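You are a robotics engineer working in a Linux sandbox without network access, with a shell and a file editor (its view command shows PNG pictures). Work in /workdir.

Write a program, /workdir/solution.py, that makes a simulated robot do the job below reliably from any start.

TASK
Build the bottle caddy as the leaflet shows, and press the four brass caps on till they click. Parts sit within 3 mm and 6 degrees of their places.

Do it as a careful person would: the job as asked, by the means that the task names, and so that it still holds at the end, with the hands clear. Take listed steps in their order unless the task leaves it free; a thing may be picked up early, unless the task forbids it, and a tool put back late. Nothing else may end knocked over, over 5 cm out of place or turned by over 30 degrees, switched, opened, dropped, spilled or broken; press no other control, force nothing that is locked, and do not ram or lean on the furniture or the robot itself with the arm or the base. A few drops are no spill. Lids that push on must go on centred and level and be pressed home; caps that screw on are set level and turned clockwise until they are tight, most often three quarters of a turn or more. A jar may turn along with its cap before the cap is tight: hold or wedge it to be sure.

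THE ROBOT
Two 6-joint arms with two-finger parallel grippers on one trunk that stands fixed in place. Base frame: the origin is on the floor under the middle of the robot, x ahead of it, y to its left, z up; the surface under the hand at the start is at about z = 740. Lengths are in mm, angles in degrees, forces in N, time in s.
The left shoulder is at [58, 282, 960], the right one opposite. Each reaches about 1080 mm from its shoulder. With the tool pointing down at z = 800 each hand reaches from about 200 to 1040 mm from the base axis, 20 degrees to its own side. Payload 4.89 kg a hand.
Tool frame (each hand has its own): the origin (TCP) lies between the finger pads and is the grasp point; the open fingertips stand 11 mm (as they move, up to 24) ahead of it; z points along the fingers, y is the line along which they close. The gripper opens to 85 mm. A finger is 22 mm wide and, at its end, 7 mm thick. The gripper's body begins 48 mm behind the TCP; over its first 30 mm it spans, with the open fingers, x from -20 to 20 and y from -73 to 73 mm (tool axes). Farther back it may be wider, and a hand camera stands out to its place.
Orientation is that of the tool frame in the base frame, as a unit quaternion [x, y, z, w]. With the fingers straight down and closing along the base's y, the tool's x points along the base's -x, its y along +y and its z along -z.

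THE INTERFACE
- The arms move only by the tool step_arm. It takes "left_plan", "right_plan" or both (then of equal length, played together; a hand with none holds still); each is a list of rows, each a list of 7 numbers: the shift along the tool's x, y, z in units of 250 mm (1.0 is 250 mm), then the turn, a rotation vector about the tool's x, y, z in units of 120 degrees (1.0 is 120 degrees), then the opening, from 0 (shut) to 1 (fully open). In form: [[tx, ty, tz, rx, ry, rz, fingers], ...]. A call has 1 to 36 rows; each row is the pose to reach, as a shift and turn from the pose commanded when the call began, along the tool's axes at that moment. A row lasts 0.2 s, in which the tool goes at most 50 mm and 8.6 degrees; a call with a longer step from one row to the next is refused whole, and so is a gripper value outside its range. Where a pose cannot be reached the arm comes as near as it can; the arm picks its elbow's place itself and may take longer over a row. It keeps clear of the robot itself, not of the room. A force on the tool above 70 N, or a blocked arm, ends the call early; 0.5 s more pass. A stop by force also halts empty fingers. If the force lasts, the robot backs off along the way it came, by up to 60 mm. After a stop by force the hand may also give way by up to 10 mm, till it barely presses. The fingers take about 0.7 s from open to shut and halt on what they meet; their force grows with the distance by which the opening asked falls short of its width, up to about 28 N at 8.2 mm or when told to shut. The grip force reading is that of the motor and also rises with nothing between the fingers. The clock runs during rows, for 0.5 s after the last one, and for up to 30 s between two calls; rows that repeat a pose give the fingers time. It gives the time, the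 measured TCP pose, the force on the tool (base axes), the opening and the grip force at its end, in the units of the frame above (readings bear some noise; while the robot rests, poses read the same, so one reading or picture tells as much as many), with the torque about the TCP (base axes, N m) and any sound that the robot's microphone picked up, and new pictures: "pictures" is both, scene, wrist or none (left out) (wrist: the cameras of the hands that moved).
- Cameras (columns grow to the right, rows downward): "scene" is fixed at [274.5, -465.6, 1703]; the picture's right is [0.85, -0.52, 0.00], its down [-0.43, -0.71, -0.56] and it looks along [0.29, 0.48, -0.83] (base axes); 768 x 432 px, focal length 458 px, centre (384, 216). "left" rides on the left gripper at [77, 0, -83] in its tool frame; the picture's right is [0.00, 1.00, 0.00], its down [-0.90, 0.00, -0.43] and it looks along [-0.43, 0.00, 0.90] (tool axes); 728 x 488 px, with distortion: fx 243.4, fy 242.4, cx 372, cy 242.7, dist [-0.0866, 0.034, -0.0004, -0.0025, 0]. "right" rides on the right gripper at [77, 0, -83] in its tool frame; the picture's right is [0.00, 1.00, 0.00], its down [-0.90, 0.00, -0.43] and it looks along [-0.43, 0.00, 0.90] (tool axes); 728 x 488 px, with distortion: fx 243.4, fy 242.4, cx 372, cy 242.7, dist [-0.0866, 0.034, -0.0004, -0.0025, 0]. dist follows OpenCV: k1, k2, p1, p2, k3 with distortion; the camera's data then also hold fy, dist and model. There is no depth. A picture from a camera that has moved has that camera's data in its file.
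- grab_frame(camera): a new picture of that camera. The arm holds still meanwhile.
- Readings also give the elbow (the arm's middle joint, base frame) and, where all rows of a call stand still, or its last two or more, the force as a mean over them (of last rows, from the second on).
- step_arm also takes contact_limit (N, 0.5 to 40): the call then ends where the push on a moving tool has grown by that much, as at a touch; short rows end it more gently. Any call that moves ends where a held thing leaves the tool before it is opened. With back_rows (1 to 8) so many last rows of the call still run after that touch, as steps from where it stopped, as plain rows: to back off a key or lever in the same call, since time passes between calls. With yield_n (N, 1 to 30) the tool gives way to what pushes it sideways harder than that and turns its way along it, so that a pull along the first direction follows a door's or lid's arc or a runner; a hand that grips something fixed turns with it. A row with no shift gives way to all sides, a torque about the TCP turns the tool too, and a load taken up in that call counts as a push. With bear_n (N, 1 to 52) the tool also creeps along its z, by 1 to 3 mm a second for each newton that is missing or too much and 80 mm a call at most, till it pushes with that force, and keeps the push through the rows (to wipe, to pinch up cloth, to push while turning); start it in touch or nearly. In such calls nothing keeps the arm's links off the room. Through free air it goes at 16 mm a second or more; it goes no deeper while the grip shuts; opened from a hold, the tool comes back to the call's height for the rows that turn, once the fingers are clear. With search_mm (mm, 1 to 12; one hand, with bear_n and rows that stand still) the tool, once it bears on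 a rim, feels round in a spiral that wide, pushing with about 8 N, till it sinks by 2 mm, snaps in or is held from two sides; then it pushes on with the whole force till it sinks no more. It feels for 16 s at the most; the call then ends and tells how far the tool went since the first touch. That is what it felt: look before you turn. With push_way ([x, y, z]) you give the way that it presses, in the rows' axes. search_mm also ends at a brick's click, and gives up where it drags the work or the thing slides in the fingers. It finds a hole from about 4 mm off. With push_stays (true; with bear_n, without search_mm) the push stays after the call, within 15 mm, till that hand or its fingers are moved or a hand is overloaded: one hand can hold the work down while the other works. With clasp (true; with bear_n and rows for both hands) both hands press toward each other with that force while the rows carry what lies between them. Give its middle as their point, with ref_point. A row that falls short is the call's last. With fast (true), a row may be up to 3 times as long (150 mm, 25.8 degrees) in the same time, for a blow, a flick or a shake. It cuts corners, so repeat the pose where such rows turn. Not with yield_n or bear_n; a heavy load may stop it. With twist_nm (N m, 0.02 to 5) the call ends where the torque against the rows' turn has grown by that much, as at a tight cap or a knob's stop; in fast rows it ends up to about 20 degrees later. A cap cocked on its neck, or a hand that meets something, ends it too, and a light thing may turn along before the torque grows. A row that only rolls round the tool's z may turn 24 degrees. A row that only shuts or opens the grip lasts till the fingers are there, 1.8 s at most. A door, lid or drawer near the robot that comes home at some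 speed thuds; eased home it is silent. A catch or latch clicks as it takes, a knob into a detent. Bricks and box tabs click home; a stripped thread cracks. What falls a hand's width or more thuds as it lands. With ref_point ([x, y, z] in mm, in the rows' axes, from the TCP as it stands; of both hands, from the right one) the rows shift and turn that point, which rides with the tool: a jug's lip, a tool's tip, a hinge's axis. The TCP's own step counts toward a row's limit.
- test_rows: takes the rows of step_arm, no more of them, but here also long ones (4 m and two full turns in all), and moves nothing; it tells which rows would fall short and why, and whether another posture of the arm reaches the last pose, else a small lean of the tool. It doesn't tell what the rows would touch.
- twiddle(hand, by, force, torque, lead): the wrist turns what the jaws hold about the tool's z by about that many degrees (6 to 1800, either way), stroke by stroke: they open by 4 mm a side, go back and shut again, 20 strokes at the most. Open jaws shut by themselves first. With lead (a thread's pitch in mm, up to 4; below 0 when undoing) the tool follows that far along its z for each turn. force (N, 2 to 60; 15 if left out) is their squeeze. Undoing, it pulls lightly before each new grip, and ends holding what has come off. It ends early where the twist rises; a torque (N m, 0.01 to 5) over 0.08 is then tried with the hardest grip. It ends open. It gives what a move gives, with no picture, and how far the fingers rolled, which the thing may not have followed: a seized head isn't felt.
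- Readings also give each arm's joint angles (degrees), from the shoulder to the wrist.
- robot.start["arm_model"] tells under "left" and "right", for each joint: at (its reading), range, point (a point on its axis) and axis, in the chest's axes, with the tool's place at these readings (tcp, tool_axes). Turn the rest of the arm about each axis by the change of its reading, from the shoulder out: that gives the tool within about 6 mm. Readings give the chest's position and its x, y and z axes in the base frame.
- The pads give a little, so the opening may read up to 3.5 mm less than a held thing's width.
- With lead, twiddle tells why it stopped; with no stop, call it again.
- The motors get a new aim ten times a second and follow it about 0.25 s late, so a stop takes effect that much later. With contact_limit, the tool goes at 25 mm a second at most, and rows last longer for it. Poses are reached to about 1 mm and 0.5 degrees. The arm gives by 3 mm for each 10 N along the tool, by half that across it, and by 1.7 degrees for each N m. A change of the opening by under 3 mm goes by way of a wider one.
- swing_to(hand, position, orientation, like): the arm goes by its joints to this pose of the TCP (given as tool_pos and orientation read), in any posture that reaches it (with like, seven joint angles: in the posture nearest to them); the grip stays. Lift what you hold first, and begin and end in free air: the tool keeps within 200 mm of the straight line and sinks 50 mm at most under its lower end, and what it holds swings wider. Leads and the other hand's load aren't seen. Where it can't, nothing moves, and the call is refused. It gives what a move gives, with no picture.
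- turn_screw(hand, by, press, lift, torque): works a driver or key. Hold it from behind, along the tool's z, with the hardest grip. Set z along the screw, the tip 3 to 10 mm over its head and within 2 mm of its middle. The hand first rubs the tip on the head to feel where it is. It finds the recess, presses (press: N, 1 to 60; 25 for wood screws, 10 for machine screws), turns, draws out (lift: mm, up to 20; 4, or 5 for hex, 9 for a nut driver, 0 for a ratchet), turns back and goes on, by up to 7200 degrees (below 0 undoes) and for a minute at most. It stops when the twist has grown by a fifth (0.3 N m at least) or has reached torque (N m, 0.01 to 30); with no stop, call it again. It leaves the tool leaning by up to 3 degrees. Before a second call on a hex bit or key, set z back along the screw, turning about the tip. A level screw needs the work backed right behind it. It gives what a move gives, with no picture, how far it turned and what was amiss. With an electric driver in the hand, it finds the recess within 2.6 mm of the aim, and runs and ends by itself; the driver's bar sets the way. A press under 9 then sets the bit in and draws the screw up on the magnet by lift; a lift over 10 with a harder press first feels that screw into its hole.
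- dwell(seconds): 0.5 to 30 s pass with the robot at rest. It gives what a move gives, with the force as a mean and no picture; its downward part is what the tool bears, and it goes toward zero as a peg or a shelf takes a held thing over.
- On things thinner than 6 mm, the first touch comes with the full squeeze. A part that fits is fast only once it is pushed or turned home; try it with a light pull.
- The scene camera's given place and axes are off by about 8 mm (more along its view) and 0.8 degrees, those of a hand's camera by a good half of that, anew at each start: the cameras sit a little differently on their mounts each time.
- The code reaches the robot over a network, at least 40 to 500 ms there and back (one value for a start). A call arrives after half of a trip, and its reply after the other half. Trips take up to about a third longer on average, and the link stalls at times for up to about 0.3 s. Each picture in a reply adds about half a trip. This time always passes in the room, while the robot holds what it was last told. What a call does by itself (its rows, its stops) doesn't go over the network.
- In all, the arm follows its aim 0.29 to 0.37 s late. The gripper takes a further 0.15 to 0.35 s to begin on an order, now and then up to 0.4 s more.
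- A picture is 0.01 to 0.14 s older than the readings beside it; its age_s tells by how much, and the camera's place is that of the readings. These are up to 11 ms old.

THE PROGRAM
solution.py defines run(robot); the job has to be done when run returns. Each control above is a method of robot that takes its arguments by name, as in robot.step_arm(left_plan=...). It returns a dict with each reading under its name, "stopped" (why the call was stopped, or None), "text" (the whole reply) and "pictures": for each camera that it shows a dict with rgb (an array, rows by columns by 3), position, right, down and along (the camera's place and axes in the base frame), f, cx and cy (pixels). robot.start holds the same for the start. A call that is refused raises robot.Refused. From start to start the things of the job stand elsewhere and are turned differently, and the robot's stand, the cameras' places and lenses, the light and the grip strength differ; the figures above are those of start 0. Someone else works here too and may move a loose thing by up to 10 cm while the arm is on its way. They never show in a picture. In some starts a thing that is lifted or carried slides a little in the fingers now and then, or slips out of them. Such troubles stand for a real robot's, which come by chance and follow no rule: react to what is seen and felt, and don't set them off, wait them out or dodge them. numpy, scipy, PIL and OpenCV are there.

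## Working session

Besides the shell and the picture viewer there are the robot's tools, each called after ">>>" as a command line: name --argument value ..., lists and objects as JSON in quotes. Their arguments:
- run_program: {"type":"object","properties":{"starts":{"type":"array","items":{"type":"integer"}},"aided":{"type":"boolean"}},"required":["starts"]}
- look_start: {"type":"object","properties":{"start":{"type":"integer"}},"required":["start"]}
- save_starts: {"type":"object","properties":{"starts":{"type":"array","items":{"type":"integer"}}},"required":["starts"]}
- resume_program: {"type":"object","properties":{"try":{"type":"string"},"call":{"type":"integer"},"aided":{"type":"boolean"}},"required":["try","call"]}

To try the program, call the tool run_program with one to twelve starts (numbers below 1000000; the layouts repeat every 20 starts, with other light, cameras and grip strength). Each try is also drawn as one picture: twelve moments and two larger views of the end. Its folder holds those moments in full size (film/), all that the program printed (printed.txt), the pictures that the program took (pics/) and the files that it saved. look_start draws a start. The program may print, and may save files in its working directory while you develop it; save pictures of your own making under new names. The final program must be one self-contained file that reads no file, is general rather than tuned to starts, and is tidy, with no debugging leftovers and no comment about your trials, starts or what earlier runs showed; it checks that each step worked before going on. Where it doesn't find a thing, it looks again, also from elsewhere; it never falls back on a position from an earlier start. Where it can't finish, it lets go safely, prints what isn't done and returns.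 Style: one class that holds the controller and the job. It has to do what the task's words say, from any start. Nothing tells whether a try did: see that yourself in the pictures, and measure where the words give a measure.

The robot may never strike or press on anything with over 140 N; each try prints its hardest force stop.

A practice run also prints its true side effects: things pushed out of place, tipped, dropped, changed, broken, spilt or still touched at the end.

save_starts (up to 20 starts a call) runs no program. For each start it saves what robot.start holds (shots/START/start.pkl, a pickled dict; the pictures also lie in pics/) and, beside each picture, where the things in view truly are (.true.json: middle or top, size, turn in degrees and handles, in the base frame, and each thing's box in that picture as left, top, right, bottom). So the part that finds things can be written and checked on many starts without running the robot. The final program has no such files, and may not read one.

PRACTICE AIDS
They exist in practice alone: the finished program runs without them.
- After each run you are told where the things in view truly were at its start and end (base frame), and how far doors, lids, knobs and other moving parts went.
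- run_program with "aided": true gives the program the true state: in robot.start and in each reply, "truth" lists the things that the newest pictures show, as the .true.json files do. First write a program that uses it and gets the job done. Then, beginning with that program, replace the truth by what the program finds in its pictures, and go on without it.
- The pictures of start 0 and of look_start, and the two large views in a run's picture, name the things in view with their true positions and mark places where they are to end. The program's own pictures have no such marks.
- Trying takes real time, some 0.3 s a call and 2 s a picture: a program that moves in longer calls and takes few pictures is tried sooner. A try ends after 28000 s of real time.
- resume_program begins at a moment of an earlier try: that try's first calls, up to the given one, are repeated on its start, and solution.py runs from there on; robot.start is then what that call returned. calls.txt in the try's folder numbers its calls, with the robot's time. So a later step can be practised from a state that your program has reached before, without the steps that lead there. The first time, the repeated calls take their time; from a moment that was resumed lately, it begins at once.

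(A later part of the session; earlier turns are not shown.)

```bash
cd /workdir && cat src/b_vision.py
```

```text
# ---------------------------------------------------------------- pictures

CELL = 2.0
LINEAR = ((np.arange(256) / 255) ** 2.2).astype(np.float32)


def project(view, points, camera=None):
    """Pixels of points, and which of them lie inside the picture."""
    camera = view.camera if camera is None else camera
    local = (points - camera[:3, 3]) @ camera[:3, :3]
    depth = np.maximum(local[..., 2], 1e-3)
    x, y = np.clip(local[..., 0] / depth, -3, 3), np.clip(local[..., 1] / depth, -3, 3)
    k1, k2, p1, p2, k3 = view.dist
    r = x * x + y * y
    radial = 1 + r * (k1 + r * (k2 + r * k3))
    u = (x * radial + 2 * p1 * x * y + p2 * (r + 2 * x * x)) * view.focal[0] + view.centre[0]
    v = (y * radial + p1 * (r + 2 * y * y) + 2 * p2 * x * y) * view.focal[1] + view.centre[1]
    rows, columns = view.rgb.shape[:2]
    return np.stack([u, v], -1), (local[..., 2] > 20) & (u > 5) & (u < columns - 6) & (v > 5) & (v < rows - 6)


def sample(image, pixels):
    pixels = pixels.astype(np.float32)
    return cv2.remap(image, pixels[..., 0], pixels[..., 1], cv2.INTER_LINEAR, borderMode=cv2.BORDER_REPLICATE)


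def contour(view, cloud):
    """Points and directions along the silhouette of a convex cloud."""
    local = placed(inverse(view.camera), cloud)
    if local[:, 2].min() < 20:
        return np.zeros((0, 3)), np.zeros((0, 3))
    ring = cloud[ConvexHull(local[:, :2] / local[:, 2:], qhull_options="QJ").vertices]
    points, directions = along_edges(loop(ring), 1.5, 0.75)
    first = np.unique(np.round(points / 1.2), axis=0, return_index=True)[1]
    return points[first], directions[first]


def visible_edges(view, form, matrix, others):
    """Edge points of a shape that a view can show: their places, pixels and normals."""
    pieces = [(placed(matrix, form.points), form.directions @ matrix[:3, :3].T)]
    pieces += [contour(view, placed(matrix, cloud)) for cloud in form.rounds]
    points, directions = (np.concatenate(column) for column in zip(*pieces))
    keep = project(view, points)[1]
    eye = view.camera[:3, 3]
    for bodies, margin in ((bodies_of(form, matrix), -0.25), (view.hands, 1.5), (others, 0.8)):
        keep[keep] = ~hidden(eye, points[keep], bodies, margin)
    points, directions = points[keep], directions[keep]
    pixels = project(view, points)[0]
    tangents = project(view, points + directions)[0] - pixels
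    scale = np.linalg.norm(tangents, axis=1)
    normals = tangents[:, ::-1] * (-1, 1) / np.maximum(scale, 1e-6)[:, None]
    # Edges that run side by side within the blur cannot be told apart.
    i, j = cKDTree(pixels).query_pairs(6.0, output_type="ndarray").T
    apart = np.abs(((pixels[j] - pixels[i]) * normals[i]).sum(1))
    twins = (np.abs((normals[i] * normals[j]).sum(1)) > 0.95) & (apart > 1.0) & (apart < 3.2)
    keep = scale > 0.2
    keep[i[twins]] = keep[j[twins]] = False
    return SimpleNamespace(points=points[keep], pixels=pixels[keep], normals=normals[keep],
                           weights=np.minimum(1, scale[keep] * 1.5))


def steepness(view, edges, reach):
    """How fast the light changes across each edge point, every half pixel to either side,
    and the same as a contrast. A lens blurs light, so edges are placed in linear values."""
    steps = np.arange(-reach - 2, reach + 2.1, 0.5)
    across = edges.pixels[:, None] + steps[:, None] * edges.normals[:, None]
    sideways = (edges.normals[:, ::-1] * (1, -1))[:, None]
    light = LINEAR[view.rgb]
    colours = sum(sample(light, across + k * sideways) for k in (-1.2, 0, 1.2)) / 3
    change = 2 * np.linalg.norm(gaussian_filter1d(colours, 1.6, axis=1, order=1), axis=2)
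    return steps, change, 50 * change / (0.012 + gaussian_filter1d(colours.mean(2), 4, axis=1))


def nearest_edge(steps, change, steep, reach):
    """For each profile, where its best edge within reach lies, and how distinct that is (0 to 1)."""
    peaks = np.zeros(change.shape, bool)
    peaks[:, 1:-1] = (change[:, 1:-1] >= change[:, :-2]) & (change[:, 1:-1] > change[:, 2:])
    merit = peaks * (np.abs(steps) <= reach) * np.minimum(steep, 30) * np.exp(-0.5 * (steps / reach) ** 2)
    rows, best = np.arange(len(steep)), merit.argmax(1).clip(1, len(steps) - 2)
    before, top, after = (change[rows, best + k] for k in (-1, 0, 1))
    place = steps[best] + np.clip(0.25 * (before - after) / np.minimum(before - 2 * top + after, -1e-9), -0.3, 0.3)
    return place, np.clip((steep[rows, best] - 3) / 10, 0, 1) * (merit[rows, best] > 0)


def leverage(view, edges, pivot):
    """Pixels by which each edge point moves across its edge, for each mm and degree about a pivot."""
    local = placed(inverse(pivot), edges.points)
    moved = [project(view, placed(pivot @ nudge(0.05 * axis), local))[0] for axis in np.eye(6)]
    return np.stack([((pixels - edges.pixels) * edges.normals).sum(1) / 0.05 for pixels in moved], 1)


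def robust_step(levers, errors, weights, prior, pull, scale):
    """A least squares step that disregards outliers."""
    step = np.zeros(levers.shape[1])
    for _ in range(6):
        trust = weights / (1 + ((errors - levers @ step) / scale) ** 2)
        information = levers.T @ (levers * trust[:, None]) + np.diag(prior)
        step = np.linalg.solve(information, levers.T @ (trust * errors) + prior * pull)
    return step


def best_shift(levers, steep, weights, centre, spread):
    """The change of pose, within twice its spread, that lays most edge points on edges."""
    merit = np.minimum(steep / 20, 1)
    merit = (merit - 0.6 * gaussian_filter1d(merit, 7, axis=1)) * weights[:, None]
    random = np.random.default_rng(0)
    rows, middle = np.arange(len(merit)), merit.shape[1] // 2
    tries = np.r_[[np.zeros(6)], centre + random.uniform(-2, 2, (3000, 6)) * spread]
    for share in (0.25, 0.1, 0.04, 0.0):
        columns = np.clip(np.rint(2 * tries @ levers.T).astype(int) + middle, 0, 2 * middle)
        scores = merit[rows, columns].sum(1) * np.exp(-0.015 * (((tries - centre) / spread) ** 2).sum(1))
        best = tries[np.argsort(-scores)[:30]]
        tries = np.r_[best, best.repeat(20, 0) + random.normal(0, share, (600, 6)) * spread]
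    return best[0]


def fit(views, form, guess, spread, others=(), pivot=None):
    """Fits a shape's pose to the edges in some views.

    spread says how far off the guess may be, in shifts and turns about the pivot (else about the
    guess). The result has the pose, how many edge points should show, and as its support the share
    of them that do; that is cut where the last view, or the edges across one axis, do much worse.
    """
    pivot = guess if pivot is None else pivot
    spread = np.maximum(np.asarray(spread, float), 1e-3)
    rest, delta = inverse(pivot) @ guess, np.zeros(6)
    for stage in ("wide", "wide", 2.5, 1.5, 1.5):
        frame = pivot @ nudge(delta)
        seen = [(view, visible_edges(view, form, frame @ rest, others)) for view in views]
        seen = [(view, edges) for view, edges in seen if len(edges.points)]
        if sum(len(edges.points) for _, edges in seen) < 8:
            return SimpleNamespace(pose=guess, count=0, support=0.0)
        levers = np.concatenate([leverage(view, edges, frame) for view, edges in seen])
        weights = np.concatenate([edges.weights * view.weight for view, edges in seen])
        reach = stage
        if stage == "wide":
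            reach = int(np.clip(2 * np.percentile(np.linalg.norm(levers * spread, axis=1), 90), 3, 40))
        profiles = [steepness(view, edges, reach) for view, edges in seen]
        steps, change, steep = profiles[0][0], *(np.concatenate([each[k] for each in profiles]) for k in (1, 2))
        if stage == "wide":
            some = slice(None, None, len(steep) // 700 + 1)
            step = best_shift(levers[some], steep[some], weights[some], -delta, spread)
        else:
            errors, clear = nearest_edge(steps, change, steep, reach)
            step = robust_step(levers, errors, 0.5 * weights * clear, spread ** -2, -delta, 0.5)
        delta = offset(pivot, frame @ nudge(step))
    met = np.minimum(1, 2 * clear) * (np.abs(errors - levers @ step) < 0.9)
    newest = weights * (np.arange(len(weights)) >= len(weights) - len(seen[-1][1].points))
    bearing = weights * levers[:, :2].T ** 2 / ((levers[:, :3] ** 2).sum(1) + 1e-9)
    overall, newest, *sides = (share @ met / (share.sum() + 1e-9) for share in (weights, newest, *bearing))
    return SimpleNamespace(pose=pivot @ nudge(delta) @ rest, count=weights.sum(),
                           support=min(overall, newest + 0.15, min(sides) + 0.2))


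def clearest(views, points, others, count):
    """The views that show most of some points, and from nearest; the best comes last."""
    points = points[::len(points) // 60 + 1]

    def merit(view):
        eye = view.camera[:3, 3]
        shown = project(view, points)[1] & ~hidden(eye, points, view.hands + others, 0)
        return shown.mean() ** 3 / length(points.mean(0) - eye)

    return sorted(views, key=merit)[-count:]


def calibrate(views, base, others=()):
    """Finds how a camera sits on its hand, and the base's pose, from views of the base."""
    change = np.zeros(10)
    prior = np.array([4, 4, 5, 0.6, 0.6, 0.6, 20, 20, 10, 10.0]) ** -2
    for reach in (24, 18, 14, 9, 6, 4, 2.5, 1.5, 1.5):
        mount, matrix = MOUNT @ nudge(change[:6]), base @ pose(change[6:9], change[9])
        rows = []
        for view in views:
            view.camera = view.tool @ mount
            edges = visible_edges(view, SHAPES["base"], matrix, others)
            if len(edges.points):
                errors, clear = nearest_edge(*steepness(view, edges, reach), reach)
                levers = np.c_[-leverage(view, edges, view.camera), leverage(view, edges, matrix)[:, [0, 1, 2, 5]]]
                rows.append((levers, errors, edges.weights * clear, edges.weights))
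        levers, errors, trust, _ = (np.concatenate(column) for column in zip(*rows))
        step = robust_step(levers, errors, 0.5 * trust, prior, -change, max(0.4, reach / 5))
        change += step
    supports = [trust @ (np.abs(errors - levers @ step) < 0.9) / weights.sum() for levers, errors, trust, weights in rows]
    return SimpleNamespace(mount=MOUNT @ nudge(change[:6]), pose=base @ pose(change[6:9], change[9]), supports=supports)


def from_above(view, area, height, others=()):
    """A view redrawn as a map of a level plane, rows along x, and where that map holds."""
    x, y = np.meshgrid(np.arange(*area[0], CELL), np.arange(*area[1], CELL), indexing="ij")
    points = np.stack([x, y, np.full(x.shape, height)], -1)
    pixels, known = project(view, points)
    coarse = points[::3, ::3]
    eye = view.camera[:3, 3]
    covered = hidden(eye, coarse.reshape(-1, 3), view.hands, 4) | hidden(eye, coarse.reshape(-1, 3), others, 2)
    covered = cv2.dilate(covered.reshape(coarse.shape[:2]).astype(np.uint8), np.ones((2, 2), np.uint8), anchor=(0, 0))
    known &= covered.repeat(3, 0).repeat(3, 1)[:x.shape[0], :x.shape[1]] == 0
    known &= np.linalg.norm(points - eye, axis=-1) < 2.2 * (eye[2] - height)
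    return sample(view.rgb, pixels).astype(np.float32), known


def tint_map(views, area, height, others=(), channel=0):
    """How much redder (channel 0) or greener (1) than blue each spot of a level plane is, in the view that
    shows it least so: the table is grey, and what stands on that spot looks tinted from everywhere."""
    layers = []
    for view in views:
        colours, known = from_above(view, area, height, others)
        layers.append(np.where(known, (colours[..., channel] - colours[..., 2]) / (colours.sum(2) + 30), np.inf))
    tint = np.min(layers, 0)
    known = np.isfinite(tint)
    grey = np.percentile(tint[known], 30) if known.any() else 0
    return np.where(known, tint - grey, 0).astype(np.float32)


def white_map(views, area, height):
    """How much whiter than the table each spot of a level plane is in most views, on the scale of a tint."""
    layers = []
    for view in views:
        colours, known = from_above(view, area, height)
        if known.sum() > 5000:
            white = colours.min(2)
            layers.append(np.ma.masked_where(~known, white / (np.median(white[known]) + 1) - 1))
    return 0.4 * np.ma.median(np.ma.stack(layers), 0).filled(0).astype(np.float32)


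def peaks(scores, count, apart):
    """The cells with the best scores, some way apart, as far as they stand out."""
    scores, cells = scores.copy(), []
    while len(cells) < count and scores.max() > 0.04:
        cells.append(np.unravel_index(scores.argmax(), scores.shape))
        cv2.circle(scores, (int(cells[-1][1]), int(cells[-1][0])), int(apart / CELL), -1, -1)
    return cells


def rectangles(tint, area, size, count):
    """The likeliest places and turns of a tinted rectangle with grey all round it."""
    long, wide = (max(1, int(side / CELL / 2)) for side in size)
    rows, columns = tint.shape
    span = int(np.hypot(rows, columns)) + 1
    best, best_yaw = np.full(tint.shape, -1, np.float32), np.zeros(tint.shape)
    for yaw in range(0, 180, 3):
        turn = cv2.getRotationMatrix2D((columns / 2, rows / 2), -yaw, 1)
        turn[:, 2] += ((span - columns) / 2, (span - rows) / 2)
        turned = cv2.warpAffine(np.clip(tint, 0, 0.2), turn, (span, span))

        def patches(half_long, half_wide, *offsets):
            means = cv2.blur(turned, (2 * half_wide + 1, 2 * half_long + 1))
            return [np.roll(means, shift, (0, 1)) for shift in offsets]

        piece, inner = long // 5 + 1, max(1, wide - 2)
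        inside = patches(piece, inner, *[(k, 0) for k in np.linspace(piece + 2 - long, long - piece - 2, 5).astype(int)])
        around = patches(long, 2, (0, -wide - 5), (0, wide + 5)) + patches(2, inner, (-long - 5, 0), (long + 5, 0))
        scores = (np.min(inside, 0) + np.mean(inside, 0)) / 2 - np.mean(around, 0)
        scores = cv2.warpAffine(scores, turn, (columns, rows), flags=cv2.WARP_INVERSE_MAP | cv2.INTER_LINEAR)
        best_yaw[scores > best] = yaw
        best = np.maximum(best, scores)
    return [(area[0][0] + CELL * i, area[1][0] + CELL * j, best_yaw[i, j]) for i, j in peaks(best, count, 20)]


def discs(tint, area, radius, count):
    """The likeliest places of a tinted disc with grey all round it."""
    distance = CELL * np.hypot(*np.mgrid[-12:13, -12:13])
    inside, around = distance < radius - 2, (distance > radius + 5) & (distance < radius + 12)
    scores = cv2.filter2D(tint, -1, (inside / inside.sum() - around / around.sum()).astype(np.float32))
    return [(area[0][0] + CELL * i, area[1][0] + CELL * j, 0) for i, j in peaks(scores, count, 20)]


def candidates(kind, views, area, others):
    """Poses on the table at which a kind of thing may stand, the likeliest first."""
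    if kind == "leaflet":
        places = rectangles(white_map(views, area, TABLE + 8), area, (420, 16), 4)
        return [pose((x, y, TABLE), yaw - 90) @ pose((-8, 0, 0)) for x, y, yaw in places]
    if kind == "cap":
        places = discs(tint_map(views, area, TABLE + 9, others, 1), area, CAP_RADIUS, 7)
    else:
        size = np.ptp(SHAPES[kind].skin, axis=0)
        places = rectangles(tint_map(views, area, TABLE + size[2] / 2, others), area, size[:2], 6)
    return [pose((x, y, TABLE - SHAPES[kind].skin[:, 2].min()), yaw) for x, y, yaw in places]
```

```bash
cd /workdir && cat src/b2_design.py
```

```text
# ---------------------------------------------------------------- the leaflet's design

CORNERS = [(i * POST_X, j * POST_Y) for i, j in SQUARE]

# How the kit is packed.
BOARDS = ("divider", "divider", "short side", "short side", "long side", "long side", "handle")
STOCK = {"rack": [(kind, pose((37 * (k - 3), 0, 10), 90)) for k, kind in enumerate(BOARDS)],
         "stand": [("post", pose((60 * k - 90, 0, 20))) for k in range(4)]}

# The steps in their order, and where on the base the parts of each go.
SEATS = {
    "divider": [pose((side * DIVIDER_X, 0, -GROOVE_DEPTH), 90) for side in (-1, 1)],
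    "post": [pose((x, y, 0), 90 * k) for k, (x, y) in enumerate(CORNERS)],
    "long side": [pose((0, side * POST_Y, 0)) for side in (-1, 1)],
    "short side": [pose((side * POST_X, 0, 0), 90) for side in (-1, 1)],
    "handle": [pose()],
    "long rail": [pose((0, side * POST_Y, POST_HEIGHT)) for side in (-1, 1)],
    "short rail": [pose((side * POST_X, 0, POST_HEIGHT), 90) for side in (-1, 1)],
    "cap": [pose((x, y, POST_HEIGHT + RAIL_HEIGHT)) for x, y in CORNERS],
}


def grasp(matrix, thickness, cost):
    """The hand's pose in a part's frame, what lies between the pads there, and how poor a hold that is."""
    return SimpleNamespace(pose=matrix, thickness=thickness, cost=cost)


def handling(thickness, place, heights, entry, zones, store=None, turns=(0, 180), symmetry=(0, 180)):
    """How a kind of part is held and fitted.

    It is taken to its seat by the usual grasps: from above, at some heights and at a place along it, from
    its middle toward the camera. entry is the height over the seat at which it meets its hole, groove or
    pin. It can be gripped and stored in each of the turns, and fits its seat in each turn of its symmetry.
    zones are the blocks of it, as a pose and a size, that can be pinched along their y in other ways.
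    """
    grasps = [grasp(pose(yaw=turn) @ hand_pose((-place, 0, height)), thickness, 0.3 * (height - min(heights)))
              for turn in turns for height in heights]
    return SimpleNamespace(thickness=thickness, grasps=grasps, entry=entry, zones=zones, store=store,
                           turns=[pose(yaw=turn) for turn in turns], symmetry=[pose(yaw=turn) for turn in symmetry])


def zone(height, long, thick, high):
    """A block with its middle at a height, for pinches across its thickness and, if the jaws span it, its height."""
    return [(pose((0, 0, height), roll=roll), size) for roll, size in ((0, (long, thick, high)), (90, (long, high, thick)))
            if size[1] < 80]


AROUND = range(0, 360, 30)
HANDLING = {
    "divider": handling(6, 0, (63, 73), GROOVE_DEPTH, zone(38.5, 152, 6, 77), "rack"),
    "post": handling(24, 0, [76], TENON, [(pose((0, 0, 45), yaw), (24, 24, 90)) for yaw in (0, 90)], "stand",
                     turns=(0, 90, 180, 270), symmetry=[0]),
    "long side": handling(6, 10, [75], POST_HEIGHT, zone(44.5, 220, 6, 89), "rack"),
    "short side": handling(6, 0, [75], POST_HEIGHT, zone(44.5, 146, 6, 89), "rack"),
    "handle": handling(9, 0, [166], 89, zone(44.5, 226, 9, 89) + zone(120, 150, 9, 60)[:1] + zone(188.5, 100, 9, 23), "rack"),
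    "long rail": handling(24, 15, [25.5], DOWEL_TOP - POST_HEIGHT, zone(8, 209, 24, 16)),
    "short rail": handling(24, 32, [25.5], DOWEL_TOP - POST_HEIGHT - 8, zone(8, 135, 24, 16)),
    "cap": handling(20, 0, [26], DOWEL_TOP - POST_HEIGHT - RAIL_HEIGHT,
                    [(pose((0, 0, 4), yaw), (10, 20, 13)) for yaw in AROUND[:6]], turns=AROUND, symmetry=AROUND),
}
STORE_DEPTH = {"rack": 21.0, "stand": TENON, None: 0.0}

# How a part may be put down, the best first. A side is the same upside down. A cap that is gripped
# aslant is let go just above the table, and one that was upside down is first laid on its side.
UPSIDE_DOWN = pose((0, 0, 89), pitch=180)
STANCES = {"long side": [pose(), UPSIDE_DOWN], "short side": [pose(), UPSIDE_DOWN],
           "cap": [pose(), pose((0, 0, 7)), pose((0, 0, CAP_RADIUS + 2), pitch=90)]}
MOST_TILT = 62.0
PAD = np.array(list(product(np.arange(-10, 11, 2), [0], np.arange(-35, 0, 2))), float)


def pinches(kind, *stances):
    """The grasps of a kind of part that suit some stances, each its pose and the level it rests on; the best first."""
    form, found = SHAPES[kind], {}
    weight = 6e-6 * ConvexHull(form.corners).volume
    for frame, (long, thickness, high) in HANDLING[kind].zones:
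        spots = [np.linspace(12 - size / 2, size / 2 - 12, int(size / 22)) if size > 48 else [0] for size in (long, high)]
        fingertips = box(11, thickness / 2 + 14, (0, 0))
        for pitch in range(0, 360, 15):
            tilts = np.array([tilt_of(matrix @ frame @ pose(pitch=pitch) @ DOWN) for matrix, _ in stances])
            for x, z, depth in product(*spots, (18, 4)) if tilts.max() < MOST_TILT else ():
                tip = frame @ backed(pose((x, 0, z), pitch=pitch), -depth)
                sunk = [floor + 1.5 - placed(matrix @ tip, fingertips)[:, 2].min() for matrix, floor in stances]
                tip = backed(tip, max(0, *(sunk / np.cos(np.radians(tilts)))))
                pad = placed(inverse(frame) @ tip, PAD)
                pad = placed(frame, pad[(np.abs(pad[:, 0]) < long / 2) & (np.abs(pad[:, 2]) < high / 2)])
                tool = backed(tip, finger_tip(thickness))
                if len(pad) > 8 and gap(placed(inverse(tool), form.skin), gripper_shape(opening_for(thickness)).solids) > 2:
                    cost = (50 + 0.6 * weight * length(pad.mean(0) - form.middle)) / np.sqrt(len(pad)) + (tilts ** 2).sum() / 900
                    found[tuple(tool.round().flat), pitch] = [grasp(tool @ pose(yaw=yaw), thickness, cost) for yaw in (0, 180)]
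    return sorted(sum(found.values(), []), key=lambda each: each.cost)


def opening_for(thickness, slack=14):
    return min(85, round(thickness + slack))


PARKED = {"left": hand_pose((420, 520, 1050)), "right": hand_pose((420, -520, 1050))}
SURVEY = {"left": [(520, 130), (720, 340), (560, 640), (450, 400)],
          "right": [(720, -380), (720, -90), (440, -90), (440, -380)]}
MEETINGS = [pose((480, y, z), yaw) for z in (1020, 1080, 1140) for y in (0, -150, 150) for yaw in (0, -30, 30)]
WORK_AREA = ((250, 1050), (-620, 660))
SEEN = 0.45
```

```bash
cd /workdir && cat src/b3_stray.py
```

```text
# ---------------------------------------------------------------- parts that lie anyhow

def rays(view, pixels):
    """Unit vectors from a camera through pixels."""
    lens = np.array([[view.focal[0], 0, view.centre[0]], [0, view.focal[1], view.centre[1]], [0, 0, 1]])
    flat = cv2.undistortPoints(pixels.reshape(-1, 1, 2).astype(float), lens, np.asarray(view.dist, float))[:, 0]
    return unit(np.c_[flat, np.ones(len(flat))] @ view.camera[:3, :3].T).reshape(*pixels.shape[:-1], 3)


def strange_lines(view, known):
    """The straight outlines of wood in a picture that are not edges of the known things."""
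    rgb = view.rgb.astype(np.float32)
    tint = cv2.GaussianBlur((rgb[..., 0] - rgb[..., 2]) / (rgb.sum(2) + 30), (0, 0), 0.7)
    wooden = cv2.dilate((tint > np.percentile(tint, 25) + 0.07).astype(np.float32), np.ones((5, 5)))
    detector = cv2.createLineSegmentDetector(cv2.LSD_REFINE_STD, 0.8, 0.6, 1.5)
    layers = (16 * np.sqrt(rgb.mean(2)), 100 + 400 * tint)
    ends = np.concatenate([detector.detect(np.clip(layer, 0, 255).astype(np.uint8))[0] for layer in layers]).reshape(-1, 2, 2)
    ends = ends[np.linalg.norm(ends[:, 1] - ends[:, 0], axis=1) > 9]
    pixels, shown = project(view, known.points)
    shown[shown] = ~hidden(view.camera[:3, 3], known.points[shown], known.solids, -0.25)
    along = ends[:, :1] + np.linspace(0.05, 0.95, 10)[:, None] * (ends[:, 1:] - ends[:, :1])
    explained = cKDTree(pixels[shown]).query(along)[0] < 3
    ends = ends[(explained.mean(1) < 0.75) & (sample(wooden, along).mean(1) > 0.7)]
    slopes = np.zeros((*tint.shape, 2), np.float32)
    for a, b in sorted(ends, key=lambda pair: length(pair[1] - pair[0])):
        cv2.line(slopes, *(tuple(np.rint(16 * end).astype(int).tolist()) for end in (a, b)), unit(b - a).tolist(), 2, shift=4)
    sights = rays(view, ends)
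    return SimpleNamespace(view=view, eye=view.camera[:3, 3], sights=sights, slopes=slopes,
                           normals=unit(np.cross(sights[:, 0], sights[:, 1])))


def crossings(first, second):
    """The stretches in the room that a line of one picture and a line of another may both show."""
    def cast(a, b):
        reach = (b.normals @ (b.eye - a.eye)) / (a.sights @ b.normals.T + 1e-12)
        return (a.eye + np.where(reach > 0, reach, np.nan)[..., None] * a.sights[:, :, None]).transpose(0, 2, 1, 3)

    ends = np.concatenate([cast(first, second), cast(second, first).transpose(1, 0, 2, 3)], 2)
    directions = np.cross(first.normals[:, None], second.normals)
    keep = (np.linalg.norm(directions, axis=2) > 0.25) & np.isfinite(ends).all((2, 3))
    ends, directions = ends[keep], unit(directions[keep])
    places = np.einsum("nkj,nj->nk", ends - ends[:, :1], directions)
    low, high = (np.sort(places.reshape(-1, 2, 2), 2)[..., k] for k in (0, 1))
    shared = np.c_[low.max(1), high.min(1)]
    keep = np.diff(shared)[:, 0] > np.maximum(10, 0.4 * (high - low).max(1))
    return (ends[:, :1] + shared[..., None] * directions[:, None])[keep]


def strange_edges(views, known):
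    """Edges in the room that several views agree on and that lie off the known things; the surest first."""
    lines = [strange_lines(view, known) for view in views]
    edges = np.concatenate([crossings(*pair) for pair in combinations(lines, 2)])
    edges = edges[(edges[..., 2].max(1) > TABLE + 3) & (edges[..., 2].min(1) > TABLE - 50) & (edges[..., 2].max(1) < TABLE + 330)]
    points = edges[:, :1] + np.linspace(0.1, 0.9, 5)[:, None] * (edges[:, 1:] - edges[:, :1])
    votes = np.zeros(len(edges))
    for each in lines:
        pixels, shown = project(each.view, points)
        columns, rows = np.rint(pixels * shown[..., None]).astype(int).transpose(2, 0, 1)
        agreed = np.abs((each.slopes[rows, columns] * unit(pixels[:, -1:] - pixels[:, :1])).sum(2)) > 0.996
        votes += (agreed & shown).mean(1)
    keep = votes > 2.5
    keep[keep] = [gap(along[2:3], known.solids) > 1 for along in points[keep]]
    edges, votes = edges[keep], votes[keep]
    order = np.argsort(-(votes - 2) * np.linalg.norm(edges[:, 1] - edges[:, 0], axis=1))
    return edges[order], votes[order]


def frame_on(start, end):
    """A pose at one point, with its x toward another."""
    x, y, z = end - start
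    return pose(start, np.degrees(np.arctan2(y, x)), -np.degrees(np.arctan2(z, np.hypot(x, y))))


def matches(form, edges, votes, known, count):
    """Poses of a shape that account for much of some edges in the room, the best first."""
    cloud, weights, leading = np.zeros((0, 3)), [], []
    for edge, vote in zip(edges[:600], votes):
        points = along_edges([edge], 5.0)[0]
        fresh = cKDTree(cloud).query(points)[0] > 3
        cloud, weights = np.r_[cloud, points[fresh]], weights + [min(vote - 2, 2)] * fresh.sum()
        if fresh.mean() > 0.4:
            leading.append(edge)
    low = form.points.min(0) - 16
    blank = np.ones(np.ceil((form.points.max(0) + 16 - low) / 1.5).astype(int), bool)
    blank[tuple(np.rint((form.points - low) / 1.5).astype(int).T)] = False
    distance = 1.5 * distance_transform_edt(blank)

    def merits(backs, blur):
        near = np.linalg.norm(cloud - inverse(backs[0])[:3, 3], axis=1) < 2 * length(blank.shape) * 1.5
        cells = np.rint((cloud[near] @ backs[:, :3, :3].transpose(0, 2, 1) + backs[:, None, :3, 3] - low) / 1.5).astype(int)
        apart = distance[tuple(np.clip(cells, 0, np.subtract(blank.shape, 1)).transpose(2, 0, 1))]
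        return np.exp(-0.5 * (apart / blur) ** 2) @ np.array(weights)[near]

    rolls, random = np.array([pose(roll=angle) for angle in range(0, 360, 5)]), np.random.default_rng(0)
    own = [edge[::way] for edge in form.edges for way in (1, -1) if length(edge[1] - edge[0]) > 20 and (edge[0] + edge[1])[0] > -1]
    middle = pose(form.middle)
    shakes = middle @ np.array([nudge(delta) for delta in random.normal(0, 1.2, (150, 6)) * (np.arange(150) > 0)[:, None]]) @ inverse(middle)
    results = []
    for edge, way in product(leading[:20], (1, -1)):
        fitting = np.array([frame_on(*each) for each in own if length(each[1] - each[0]) > length(edge[1] - edge[0]) - 8])
        if len(fitting):
            backs = (fitting[:, None] @ rolls).reshape(-1, 4, 4) @ inverse(frame_on(*edge[::way]))
            for back in backs[np.argsort(-merits(backs, 4))[:40]]:
                points = placed(inverse(back), form.skin[::5])
                if points[:, 2].min() > TABLE - 50 and gap(points, known.solids) > -8:
                    for blur in (4, 3, 2, 2):
                        scores = merits(shakes @ back, blur)
                        back = shakes[scores.argmax()] @ back
                    results.append((scores.max(), inverse(back)))
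                    break
    poses = []
    for _, matrix in sorted(results, key=lambda result: -result[0]):
        points = placed(matrix, form.solids[0].corners)
        if all(cKDTree(placed(other, form.solids[0].corners)).query(points)[0].mean() > 7 for other in poses):
            poses.append(matrix)
    return poses[:count]


def look_alikes(form):
    """The turns that lay the main body of a shape onto itself."""
    corners, middle = form.solids[0].corners, pose(form.middle)
    turns = [middle @ nudge(np.r_[0, 0, 0, turn]) @ inverse(middle) for turn in Rotation.create_group("O").as_rotvec(degrees=True)]
    return [turn for turn in turns if cKDTree(corners).query(placed(turn, corners))[0].max() < 1]


def laid_flat(form, matrix):
    """A pose, turned about the middle of the shape until the axis nearest to the vertical is upright."""
    axis = matrix[:3, np.abs(matrix[2, :3]).argmax()]
    turn = Rotation.align_vectors([0, 0, np.sign(axis[2])], axis)[0].as_rotvec(degrees=True)
    middle = pose(placed(matrix, form.middle))
    return middle @ nudge(np.r_[0, 0, 0, turn]) @ inverse(middle) @ matrix


def rested(kind, matrix):
    """A fitted pose, made level and set on the table where it nearly is so, and the right way up if that is all the same."""
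    form = SHAPES[kind]
    flat = laid_flat(form, matrix)
    if np.abs(placed(flat, form.corners) - placed(matrix, form.corners)).max() < (4 if kind == "cap" else 1.5):
        matrix = flat
    if "side" in kind and tilt_of(matrix) > 90:
        matrix = matrix @ UPSIDE_DOWN
    height = placed(matrix, form.corners)[:, 2].min() - TABLE
    return raised(matrix, -height) if abs(height) < 3 else matrix


def close_fit(views, form, guess, spread, others):
    """A fit to the clearest views that loses support if they show little of the shape."""
    found = fit(clearest(views, placed(guess, form.skin), others, 5), form, guess, spread, others, guess @ pose(form.middle))
    found.support *= min(1, found.count / len(form.points))
    return found


def best_fit(views, form, guesses, others):
    """The best of the fits from some guesses, with all freedom to turn. One that hovers or sinks into things loses support."""
    radii = np.array([np.linalg.norm(np.cross(form.corners - form.middle, axis), axis=1).max() for axis in np.eye(3)])
    fits = [close_fit(views, form, guess, np.r_[2, 2, 2, 150 / radii], others) for guess in guesses]
    for found in fits:
        found.support *= np.clip(1.03 - 0.012 * abs(clearance(placed(found.pose, form.skin), others)), 0.75, 1)
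    return max(fits, key=lambda found: found.support)


def stray_wood(views, form, known):
    """Fits of a wooden part that may lie anyhow."""
    guesses = matches(form, *strange_edges(views, known), known, 10)
    fits = [best_fit(views, form, [guess, laid_flat(form, guess)], known.solids) for guess in guesses]
    fits = sorted(fits, key=lambda found: -found.support)[:2]
    return [best_fit(views, form, [found.pose @ turn for turn in look_alikes(form)], known.solids) for found in fits]


def brass_spots(view):
    """Rays to the small brassy patches of a picture, and how much each stands out."""
    rgb = view.rgb.astype(np.float32)
    tint = (rgb[..., 1] - rgb[..., 2]) / (rgb.sum(2) + 30)
    spots = cv2.GaussianBlur(tint, (0, 0), 4) - cv2.GaussianBlur(tint, (0, 0), 11)
    rows, columns = np.nonzero(spots == cv2.dilate(spots, np.ones((15, 15))))
    best = np.argsort(-spots[rows, columns])[:25]
    return SimpleNamespace(eye=view.camera[:3, 3], sights=rays(view, np.c_[columns, rows][best]), strengths=spots[rows, columns][best])


def brass_places(views, known):
    """Points at which several views show something small and brassy, off the known things; the surest first."""
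    spots, points, places = [brass_spots(view) for view in views], [], []
    for a, b in combinations(spots, 2):
        across = np.cross(np.cross(a.sights[:, None], b.sights), b.sights)
        reach = (across @ (b.eye - a.eye)) / ((across * a.sights[:, None]).sum(2) + 1e-9)
        points.append((a.eye + reach[..., None] * a.sights[:, None])[reach > 50])
    points = np.concatenate(points)
    points = points[(points[:, 2] > TABLE + 2) & (points[:, 2] < TABLE + 160)]
    misses = [np.linalg.norm(np.cross((points - each.eye)[:, None], each.sights), axis=2) for each in spots]
    votes = sum((np.exp(-0.5 * (miss / 3.5) ** 2) * each.strengths).max(1) for miss, each in zip(misses, spots))
    for point in points[np.argsort(-votes)[:300]]:
        if all(length(point - other) > 15 for other in places) and 3 < clearance(point[None], known.solids) < 22:
            places.append(point)
    return places


def stray_caps(views, form, known):
    """Fits of a cap that may stand upright or upside down, or lie on its side."""
    fits = []
    for place in brass_places(views, known)[:3]:
        turns = [pose(), pose(pitch=180)] + [pose(yaw=yaw, pitch=90) for yaw in range(0, 360, 45)]
        guesses = [min((raised(pose(place) @ turn @ pose((0, 0, -9)), height) for height in range(-12, 6)),
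                       key=lambda guess: abs(clearance(placed(guess, form.corners), known.solids))) for turn in turns]
        fits.append(best_fit(views, form, guesses, known.solids))
    return fits
```

```bash
cd /workdir && cat src/c_motion.py
```

```text
class CaddyBuilder:
    """Holds the controller of both arms and the job."""

    def __init__(self, robot):
        self.robot = robot
        self.reply = robot.start
        self.tool, self.width, self.force, self.torque, self.aim, self.opening = {}, {}, {}, {}, {}, {}
        self.mount = {hand: MOUNT for hand in HANDS}
        self.shoulder = {hand: np.add(robot.start["arm_model"][hand]["point"][0], robot.start["chest position"])
                         for hand in HANDS}
        self.twists = {hand: [] for hand in HANDS}
        self.load = {hand: None for hand in HANDS}
        self.clicked = False
        self.read(robot.start)
        for hand in HANDS:
            self.aim[hand], self.opening[hand] = self.tool[hand], min(85.0, self.width[hand])
        self.things = []
        self.furniture = {kind: self.add(kind) for kind in ("leaflet", "base", "rack", "stand")}
        self.base, self.table = self.furniture["base"], None
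        for store, stock in STOCK.items():
            for kind, place in stock:
                self.add(kind, place, self.furniture[store])
        for kind, seats in SEATS.items():
            for _ in seats[len(self.of_kind(kind)):]:
                self.add(kind)

    # ------------------------------------------------------------ controller

    def read(self, reply):
        self.reply = reply
        for hand in HANDS:
            self.tool[hand] = pose(reply[f"{hand}_tool_pos"])
            self.tool[hand][:3, :3] = Rotation.from_quat(reply[f"{hand}_orientation"]).as_matrix()
            self.width[hand] = reply[f"{hand}_gripper_width"]
            self.force[hand] = np.array(reply.get(f"{hand}_mean force", reply[f"{hand}_force"]))
            self.torque[hand] = np.array(reply[f"{hand}_wrist_torque"])
        heard = reply.get("heard") or ""
        if "snap" in heard or "pop" in heard:
            self.clicked = heard.rfind("snap") > heard.rfind("pop")
        for hand, part in self.load.items():
            if part:
                part.pose = self.tool[hand] @ part.grip
                if self.width[hand] < HANDLING[part.kind].thickness / 2:
                    part.grip = self.load[hand] = None
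                    part.lost, self.aim[hand] = True, self.tool[hand]
                    raise RuntimeError("it slipped out of the fingers")

    def view_of(self, hand, picture):
        """A picture with its camera's pose. The tool's reading gives the place; the camera's
        own data give the axes more finely, once their slight steady error is taken out."""
        axes = Rotation.from_matrix(np.c_[picture["right"], picture["down"], picture["along"]] @ MOUNT[:3, :3].T)
        self.twists[hand].append((Rotation.from_matrix(self.tool[hand][:3, :3]) * axes.inv()).as_rotvec())
        tool = self.tool[hand].copy()
        tool[:3, :3] = (Rotation.from_rotvec(np.mean(self.twists[hand][-12:], 0)) * axes).as_matrix()
        self.tool[hand] = tool
        fingers = bodies_of(gripper_shape(round(self.width[hand])), tool)[:-1] + self.hand_bodies(OTHER[hand])
        loads = [body for part in self.load.values() if part for body in bodies_of(part.form, part.pose)]
        return SimpleNamespace(hand=hand, rgb=picture["rgb"], tool=tool, camera=tool @ self.mount[hand], weight=1.0,
                               fingers=fingers, hands=fingers + loads,
                               focal=(picture["f"], picture.get("fy", picture["f"])),
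                               centre=(picture["cx"] - 0.5, picture["cy"] - 0.5), dist=picture.get("dist", np.zeros(5)))

    def look(self, hand):
        return self.view_of(hand, self.robot.grab_frame(camera=hand)["pictures"][hand])

    def heading(self, hand, tool):
        """The direction of the arm's plane when the tool is at a pose."""
        x, y, _ = placed(tool, (0, 0, -242)) - self.shoulder[hand]
        return np.degrees(np.arctan2(y, x) + SIDE[hand] * np.arcsin(min(1, 134 / np.hypot(x, y))))

    def wrist_turn(self, hand, tool):
        return wrapped(yaw_of(tool @ DOWN) - self.heading(hand, tool))

    def spare_reach(self, hand, tool):
        """How much farther the arm could stretch at a pose; negative where it cannot get there."""
        heading = np.radians(self.heading(hand, tool))
        across = np.array([-np.sin(heading), np.cos(heading), 0])
        link = np.cross(tool[:3, 2], across)
        wrist = placed(tool, (0, 0, -242)) - 100 * link / max(length(link), 1e-6) - self.shoulder[hand]
        stretch = length(wrist - across * (wrist @ across))
        return min(808 - stretch, stretch - 152, 10 * (168 - abs(self.wrist_turn(hand, tool))),
                   10 * (58 + SIDE[hand] * np.degrees(heading)))

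    def line(self, hand, start, end, step=45.0, turn=8.0):
        """Poses along a straight line; the wrist turns the way that its range allows."""
        yaws = [yaw_of(end_pose @ DOWN) for end_pose in (start, end)]
        leans = [pose(yaw=-yaw) @ end_pose for yaw, end_pose in zip(yaws, (start, end))]
        swing = (self.wrist_turn(hand, end) - self.wrist_turn(hand, start)
                 + wrapped(self.heading(hand, end) - self.heading(hand, start)))
        lean, shift = offset(*leans) * (0, 0, 0, 1, 1, 1), end[:3, 3] - start[:3, 3]
        count = int(max(length(shift) / step, (abs(swing) + length(lean)) / turn)) + 1
        poses = []
        for share in np.arange(1, count + 1) / count:
            poses.append(pose(yaw=yaws[0] + share * swing) @ leans[0] @ nudge(share * lean))
            poses[-1][:3, 3] = start[:3, 3] + share * shift
        return poses

    def arrived(self, hand):
        miss = offset(self.aim[hand], self.tool[hand])
        return max(length(miss[:3]), length(miss[3:])) < 6 + 0.4 * length(self.force[hand])

    def play(self, hand, poses, opening=None, **options):
        """Sends poses as rows. Returns why the arm was stopped, or None."""
        if opening is not None:
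            self.opening[hand] = opening
        poses = list(poses)
        while poses:
            steps = [offset(self.aim[hand], target) for target in poses[:36]]
            count = next((i for i, step in enumerate(steps) if length(step[3:]) > 170), len(steps))
            rows = [[*map(float, step[:3] / 250), *map(float, step[3:] / 120), float(self.opening[hand] / 85)]
                    for step in steps[:count]]
            self.read(self.robot.step_arm(**{f"{hand}_plan": rows}, pictures="none", **options))
            self.aim[hand], poses = poses[count - 1], poses[count:]
            if not (self.reply["stopped"] or poses or self.arrived(hand)):
                self.read(self.robot.dwell(seconds=0.7))
            if self.reply["stopped"] or not (poses or self.arrived(hand)):
                self.aim[hand] = self.tool[hand]
                return self.reply["stopped"] or "the pose was not reached"
        return None

    def move(self, hand, *targets, opening=None, step=45.0, turn=8.0, rest=1, **options):
        poses = []
        for target in targets:
            poses += self.line(hand, poses[-1] if poses else self.aim[hand], target, step, turn)
        return self.play(hand, poses + poses[-1:] * rest, opening, **options)

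    def grip(self, hand, opening):
        return self.play(hand, [self.aim[hand]] * 2, opening)

    def settle(self, hand, target):
        """Moves to a pose. The arm's error changes from spot to spot, so only half of it is taken out."""
        self.move(hand, target)
        error = self.tool[hand][:3, 3] - target[:3, 3]
        if length(error[:2]) > 0.8:
            self.move(hand, shifted(self.aim[hand], -0.5 * error))

    # ------------------------------------------------------------ the things on the table

    def add(self, kind, matrix=np.eye(4), holder=None):
        """A thing's holder is what it stands in; its grip is its pose in the hand that has it, and
        its seat is its place on the base once it is built in. It is lost until it has been found."""
        self.things.append(SimpleNamespace(number=len(self.things), kind=kind, form=SHAPES[kind], pose=matrix,
                                           holder=holder, grip=None, seat=None, lost=holder is None))
        return self.things[-1]

    def of_kind(self, kind):
        return [thing for thing in self.things if thing.kind == kind]

    def group(self, thing):
        """A thing with all that stands in it."""
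        return [thing] + [other for other in self.things if other.holder is thing]

    def whole(self, thing):
        return compound([(each.form, inverse(thing.pose) @ each.pose) for each in self.group(thing)])

    def put(self, thing, matrix):
        change = matrix @ inverse(thing.pose)
        for each in self.group(thing):
            each.pose = change @ each.pose
        thing.lost = False

    def obstacles(self, *skipped):
        return [body for thing in self.things
                if thing.grip is None and not (thing.holder or thing).lost and all(thing is not s for s in skipped)
                for body in bodies_of(thing.form, thing.pose)]

    # ------------------------------------------------------------ getting about

    def hand_bodies(self, hand):
        return bodies_of(gripper_shape(round(self.width[hand])), self.tool[hand])

    def surroundings(self, hand):
        """All that a hand has to keep clear of."""
        load = self.load[OTHER[hand]]
        return self.obstacles() + self.hand_bodies(OTHER[hand]) + (bodies_of(load.form, load.pose) if load else [])

    def room(self, hand, tool, bodies):
        """The gap between some bodies or the table, and the hand with its load at a pose."""
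        points = gripper_shape(round(max(self.opening[hand], self.width[hand]))).skin
        if self.load[hand]:
            points = np.r_[points, placed(self.load[hand].grip, self.load[hand].form.skin)]
        points = placed(tool, points)
        return min(gap(points, bodies), points[:, 2].min() - TABLE)

    def within_reach(self, hand, tool, spare=3.0):
        """The pose, drawn toward the shoulder as far as it takes for the arm to get there."""
        inward = (self.shoulder[hand] - tool[:3, 3]) * (1, 1, 0)
        for distance in range(0, 200, 5):
            nearer = shifted(tool, inward * distance / length(inward))
            if self.spare_reach(hand, nearer) >= spare:
                return nearer
        return tool

    def route(self, hand, target):
        """Stops on a free way to a pose: straight there, or up, across and down. None if there is none."""
        start, bodies = self.aim[hand], self.surroundings(hand)

        def free(a, b, margin):
            poses = self.line(hand, a, b, 18, 8)
            return (all(self.spare_reach(hand, tool) > -4 for tool in poses)
                    and all(self.room(hand, tool, bodies) >= margin for tool in poses))

        if free(start, target, 18):
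            return [target]
        ends = [min(4, self.room(hand, tool, bodies)) - 2 for tool in (start, target)]
        if ends[1] < -2:
            return None
        for upright, height in product((False, True), np.arange(max(start[2, 3], target[2, 3]), 1200, 20)):
            up, over = (raised(levelled(tool @ DOWN) @ DOWN if upright else tool, height - tool[2, 3])
                        for tool in (start, target))
            up, over = self.within_reach(hand, up, 0), self.within_reach(hand, over, 0)
            if free(up, over, 18) and free(start, up, ends[0]) and free(over, target, ends[1]):
                return [up, over, target]
        return None

    def travel(self, hand, target, opening=None):
        """Goes to a pose by a free way. Tells whether the hand got there."""
        stops = self.route(hand, target)
        if stops is None:
            return False
        poses = []
        for stop in stops:
            here = poses[-1] if poses else self.aim[hand]
            if length(offset(here, stop)) > 0.5 or stop is target:
                poses += self.line(hand, here, stop, 40) + [stop]
        if self.play(hand, poses):
            return False
        return opening is None or abs(opening - self.opening[hand]) < 1 or not self.grip(hand, opening)

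    def go(self, hand, *choices, opening=None):
        """Goes to the first of some poses that it can get to."""
        if not any(self.travel(hand, target, opening) for target in choices):
            raise RuntimeError("the hand found no free way")

    def park(self, hand):
        if length(offset(self.aim[hand], PARKED[hand])) > 10:
            self.go(hand, PARKED[hand], raised(PARKED[hand], 80))

    def take_turn(self, hand):
        """Gets the other hand out of the way."""
        self.park(OTHER[hand])
```

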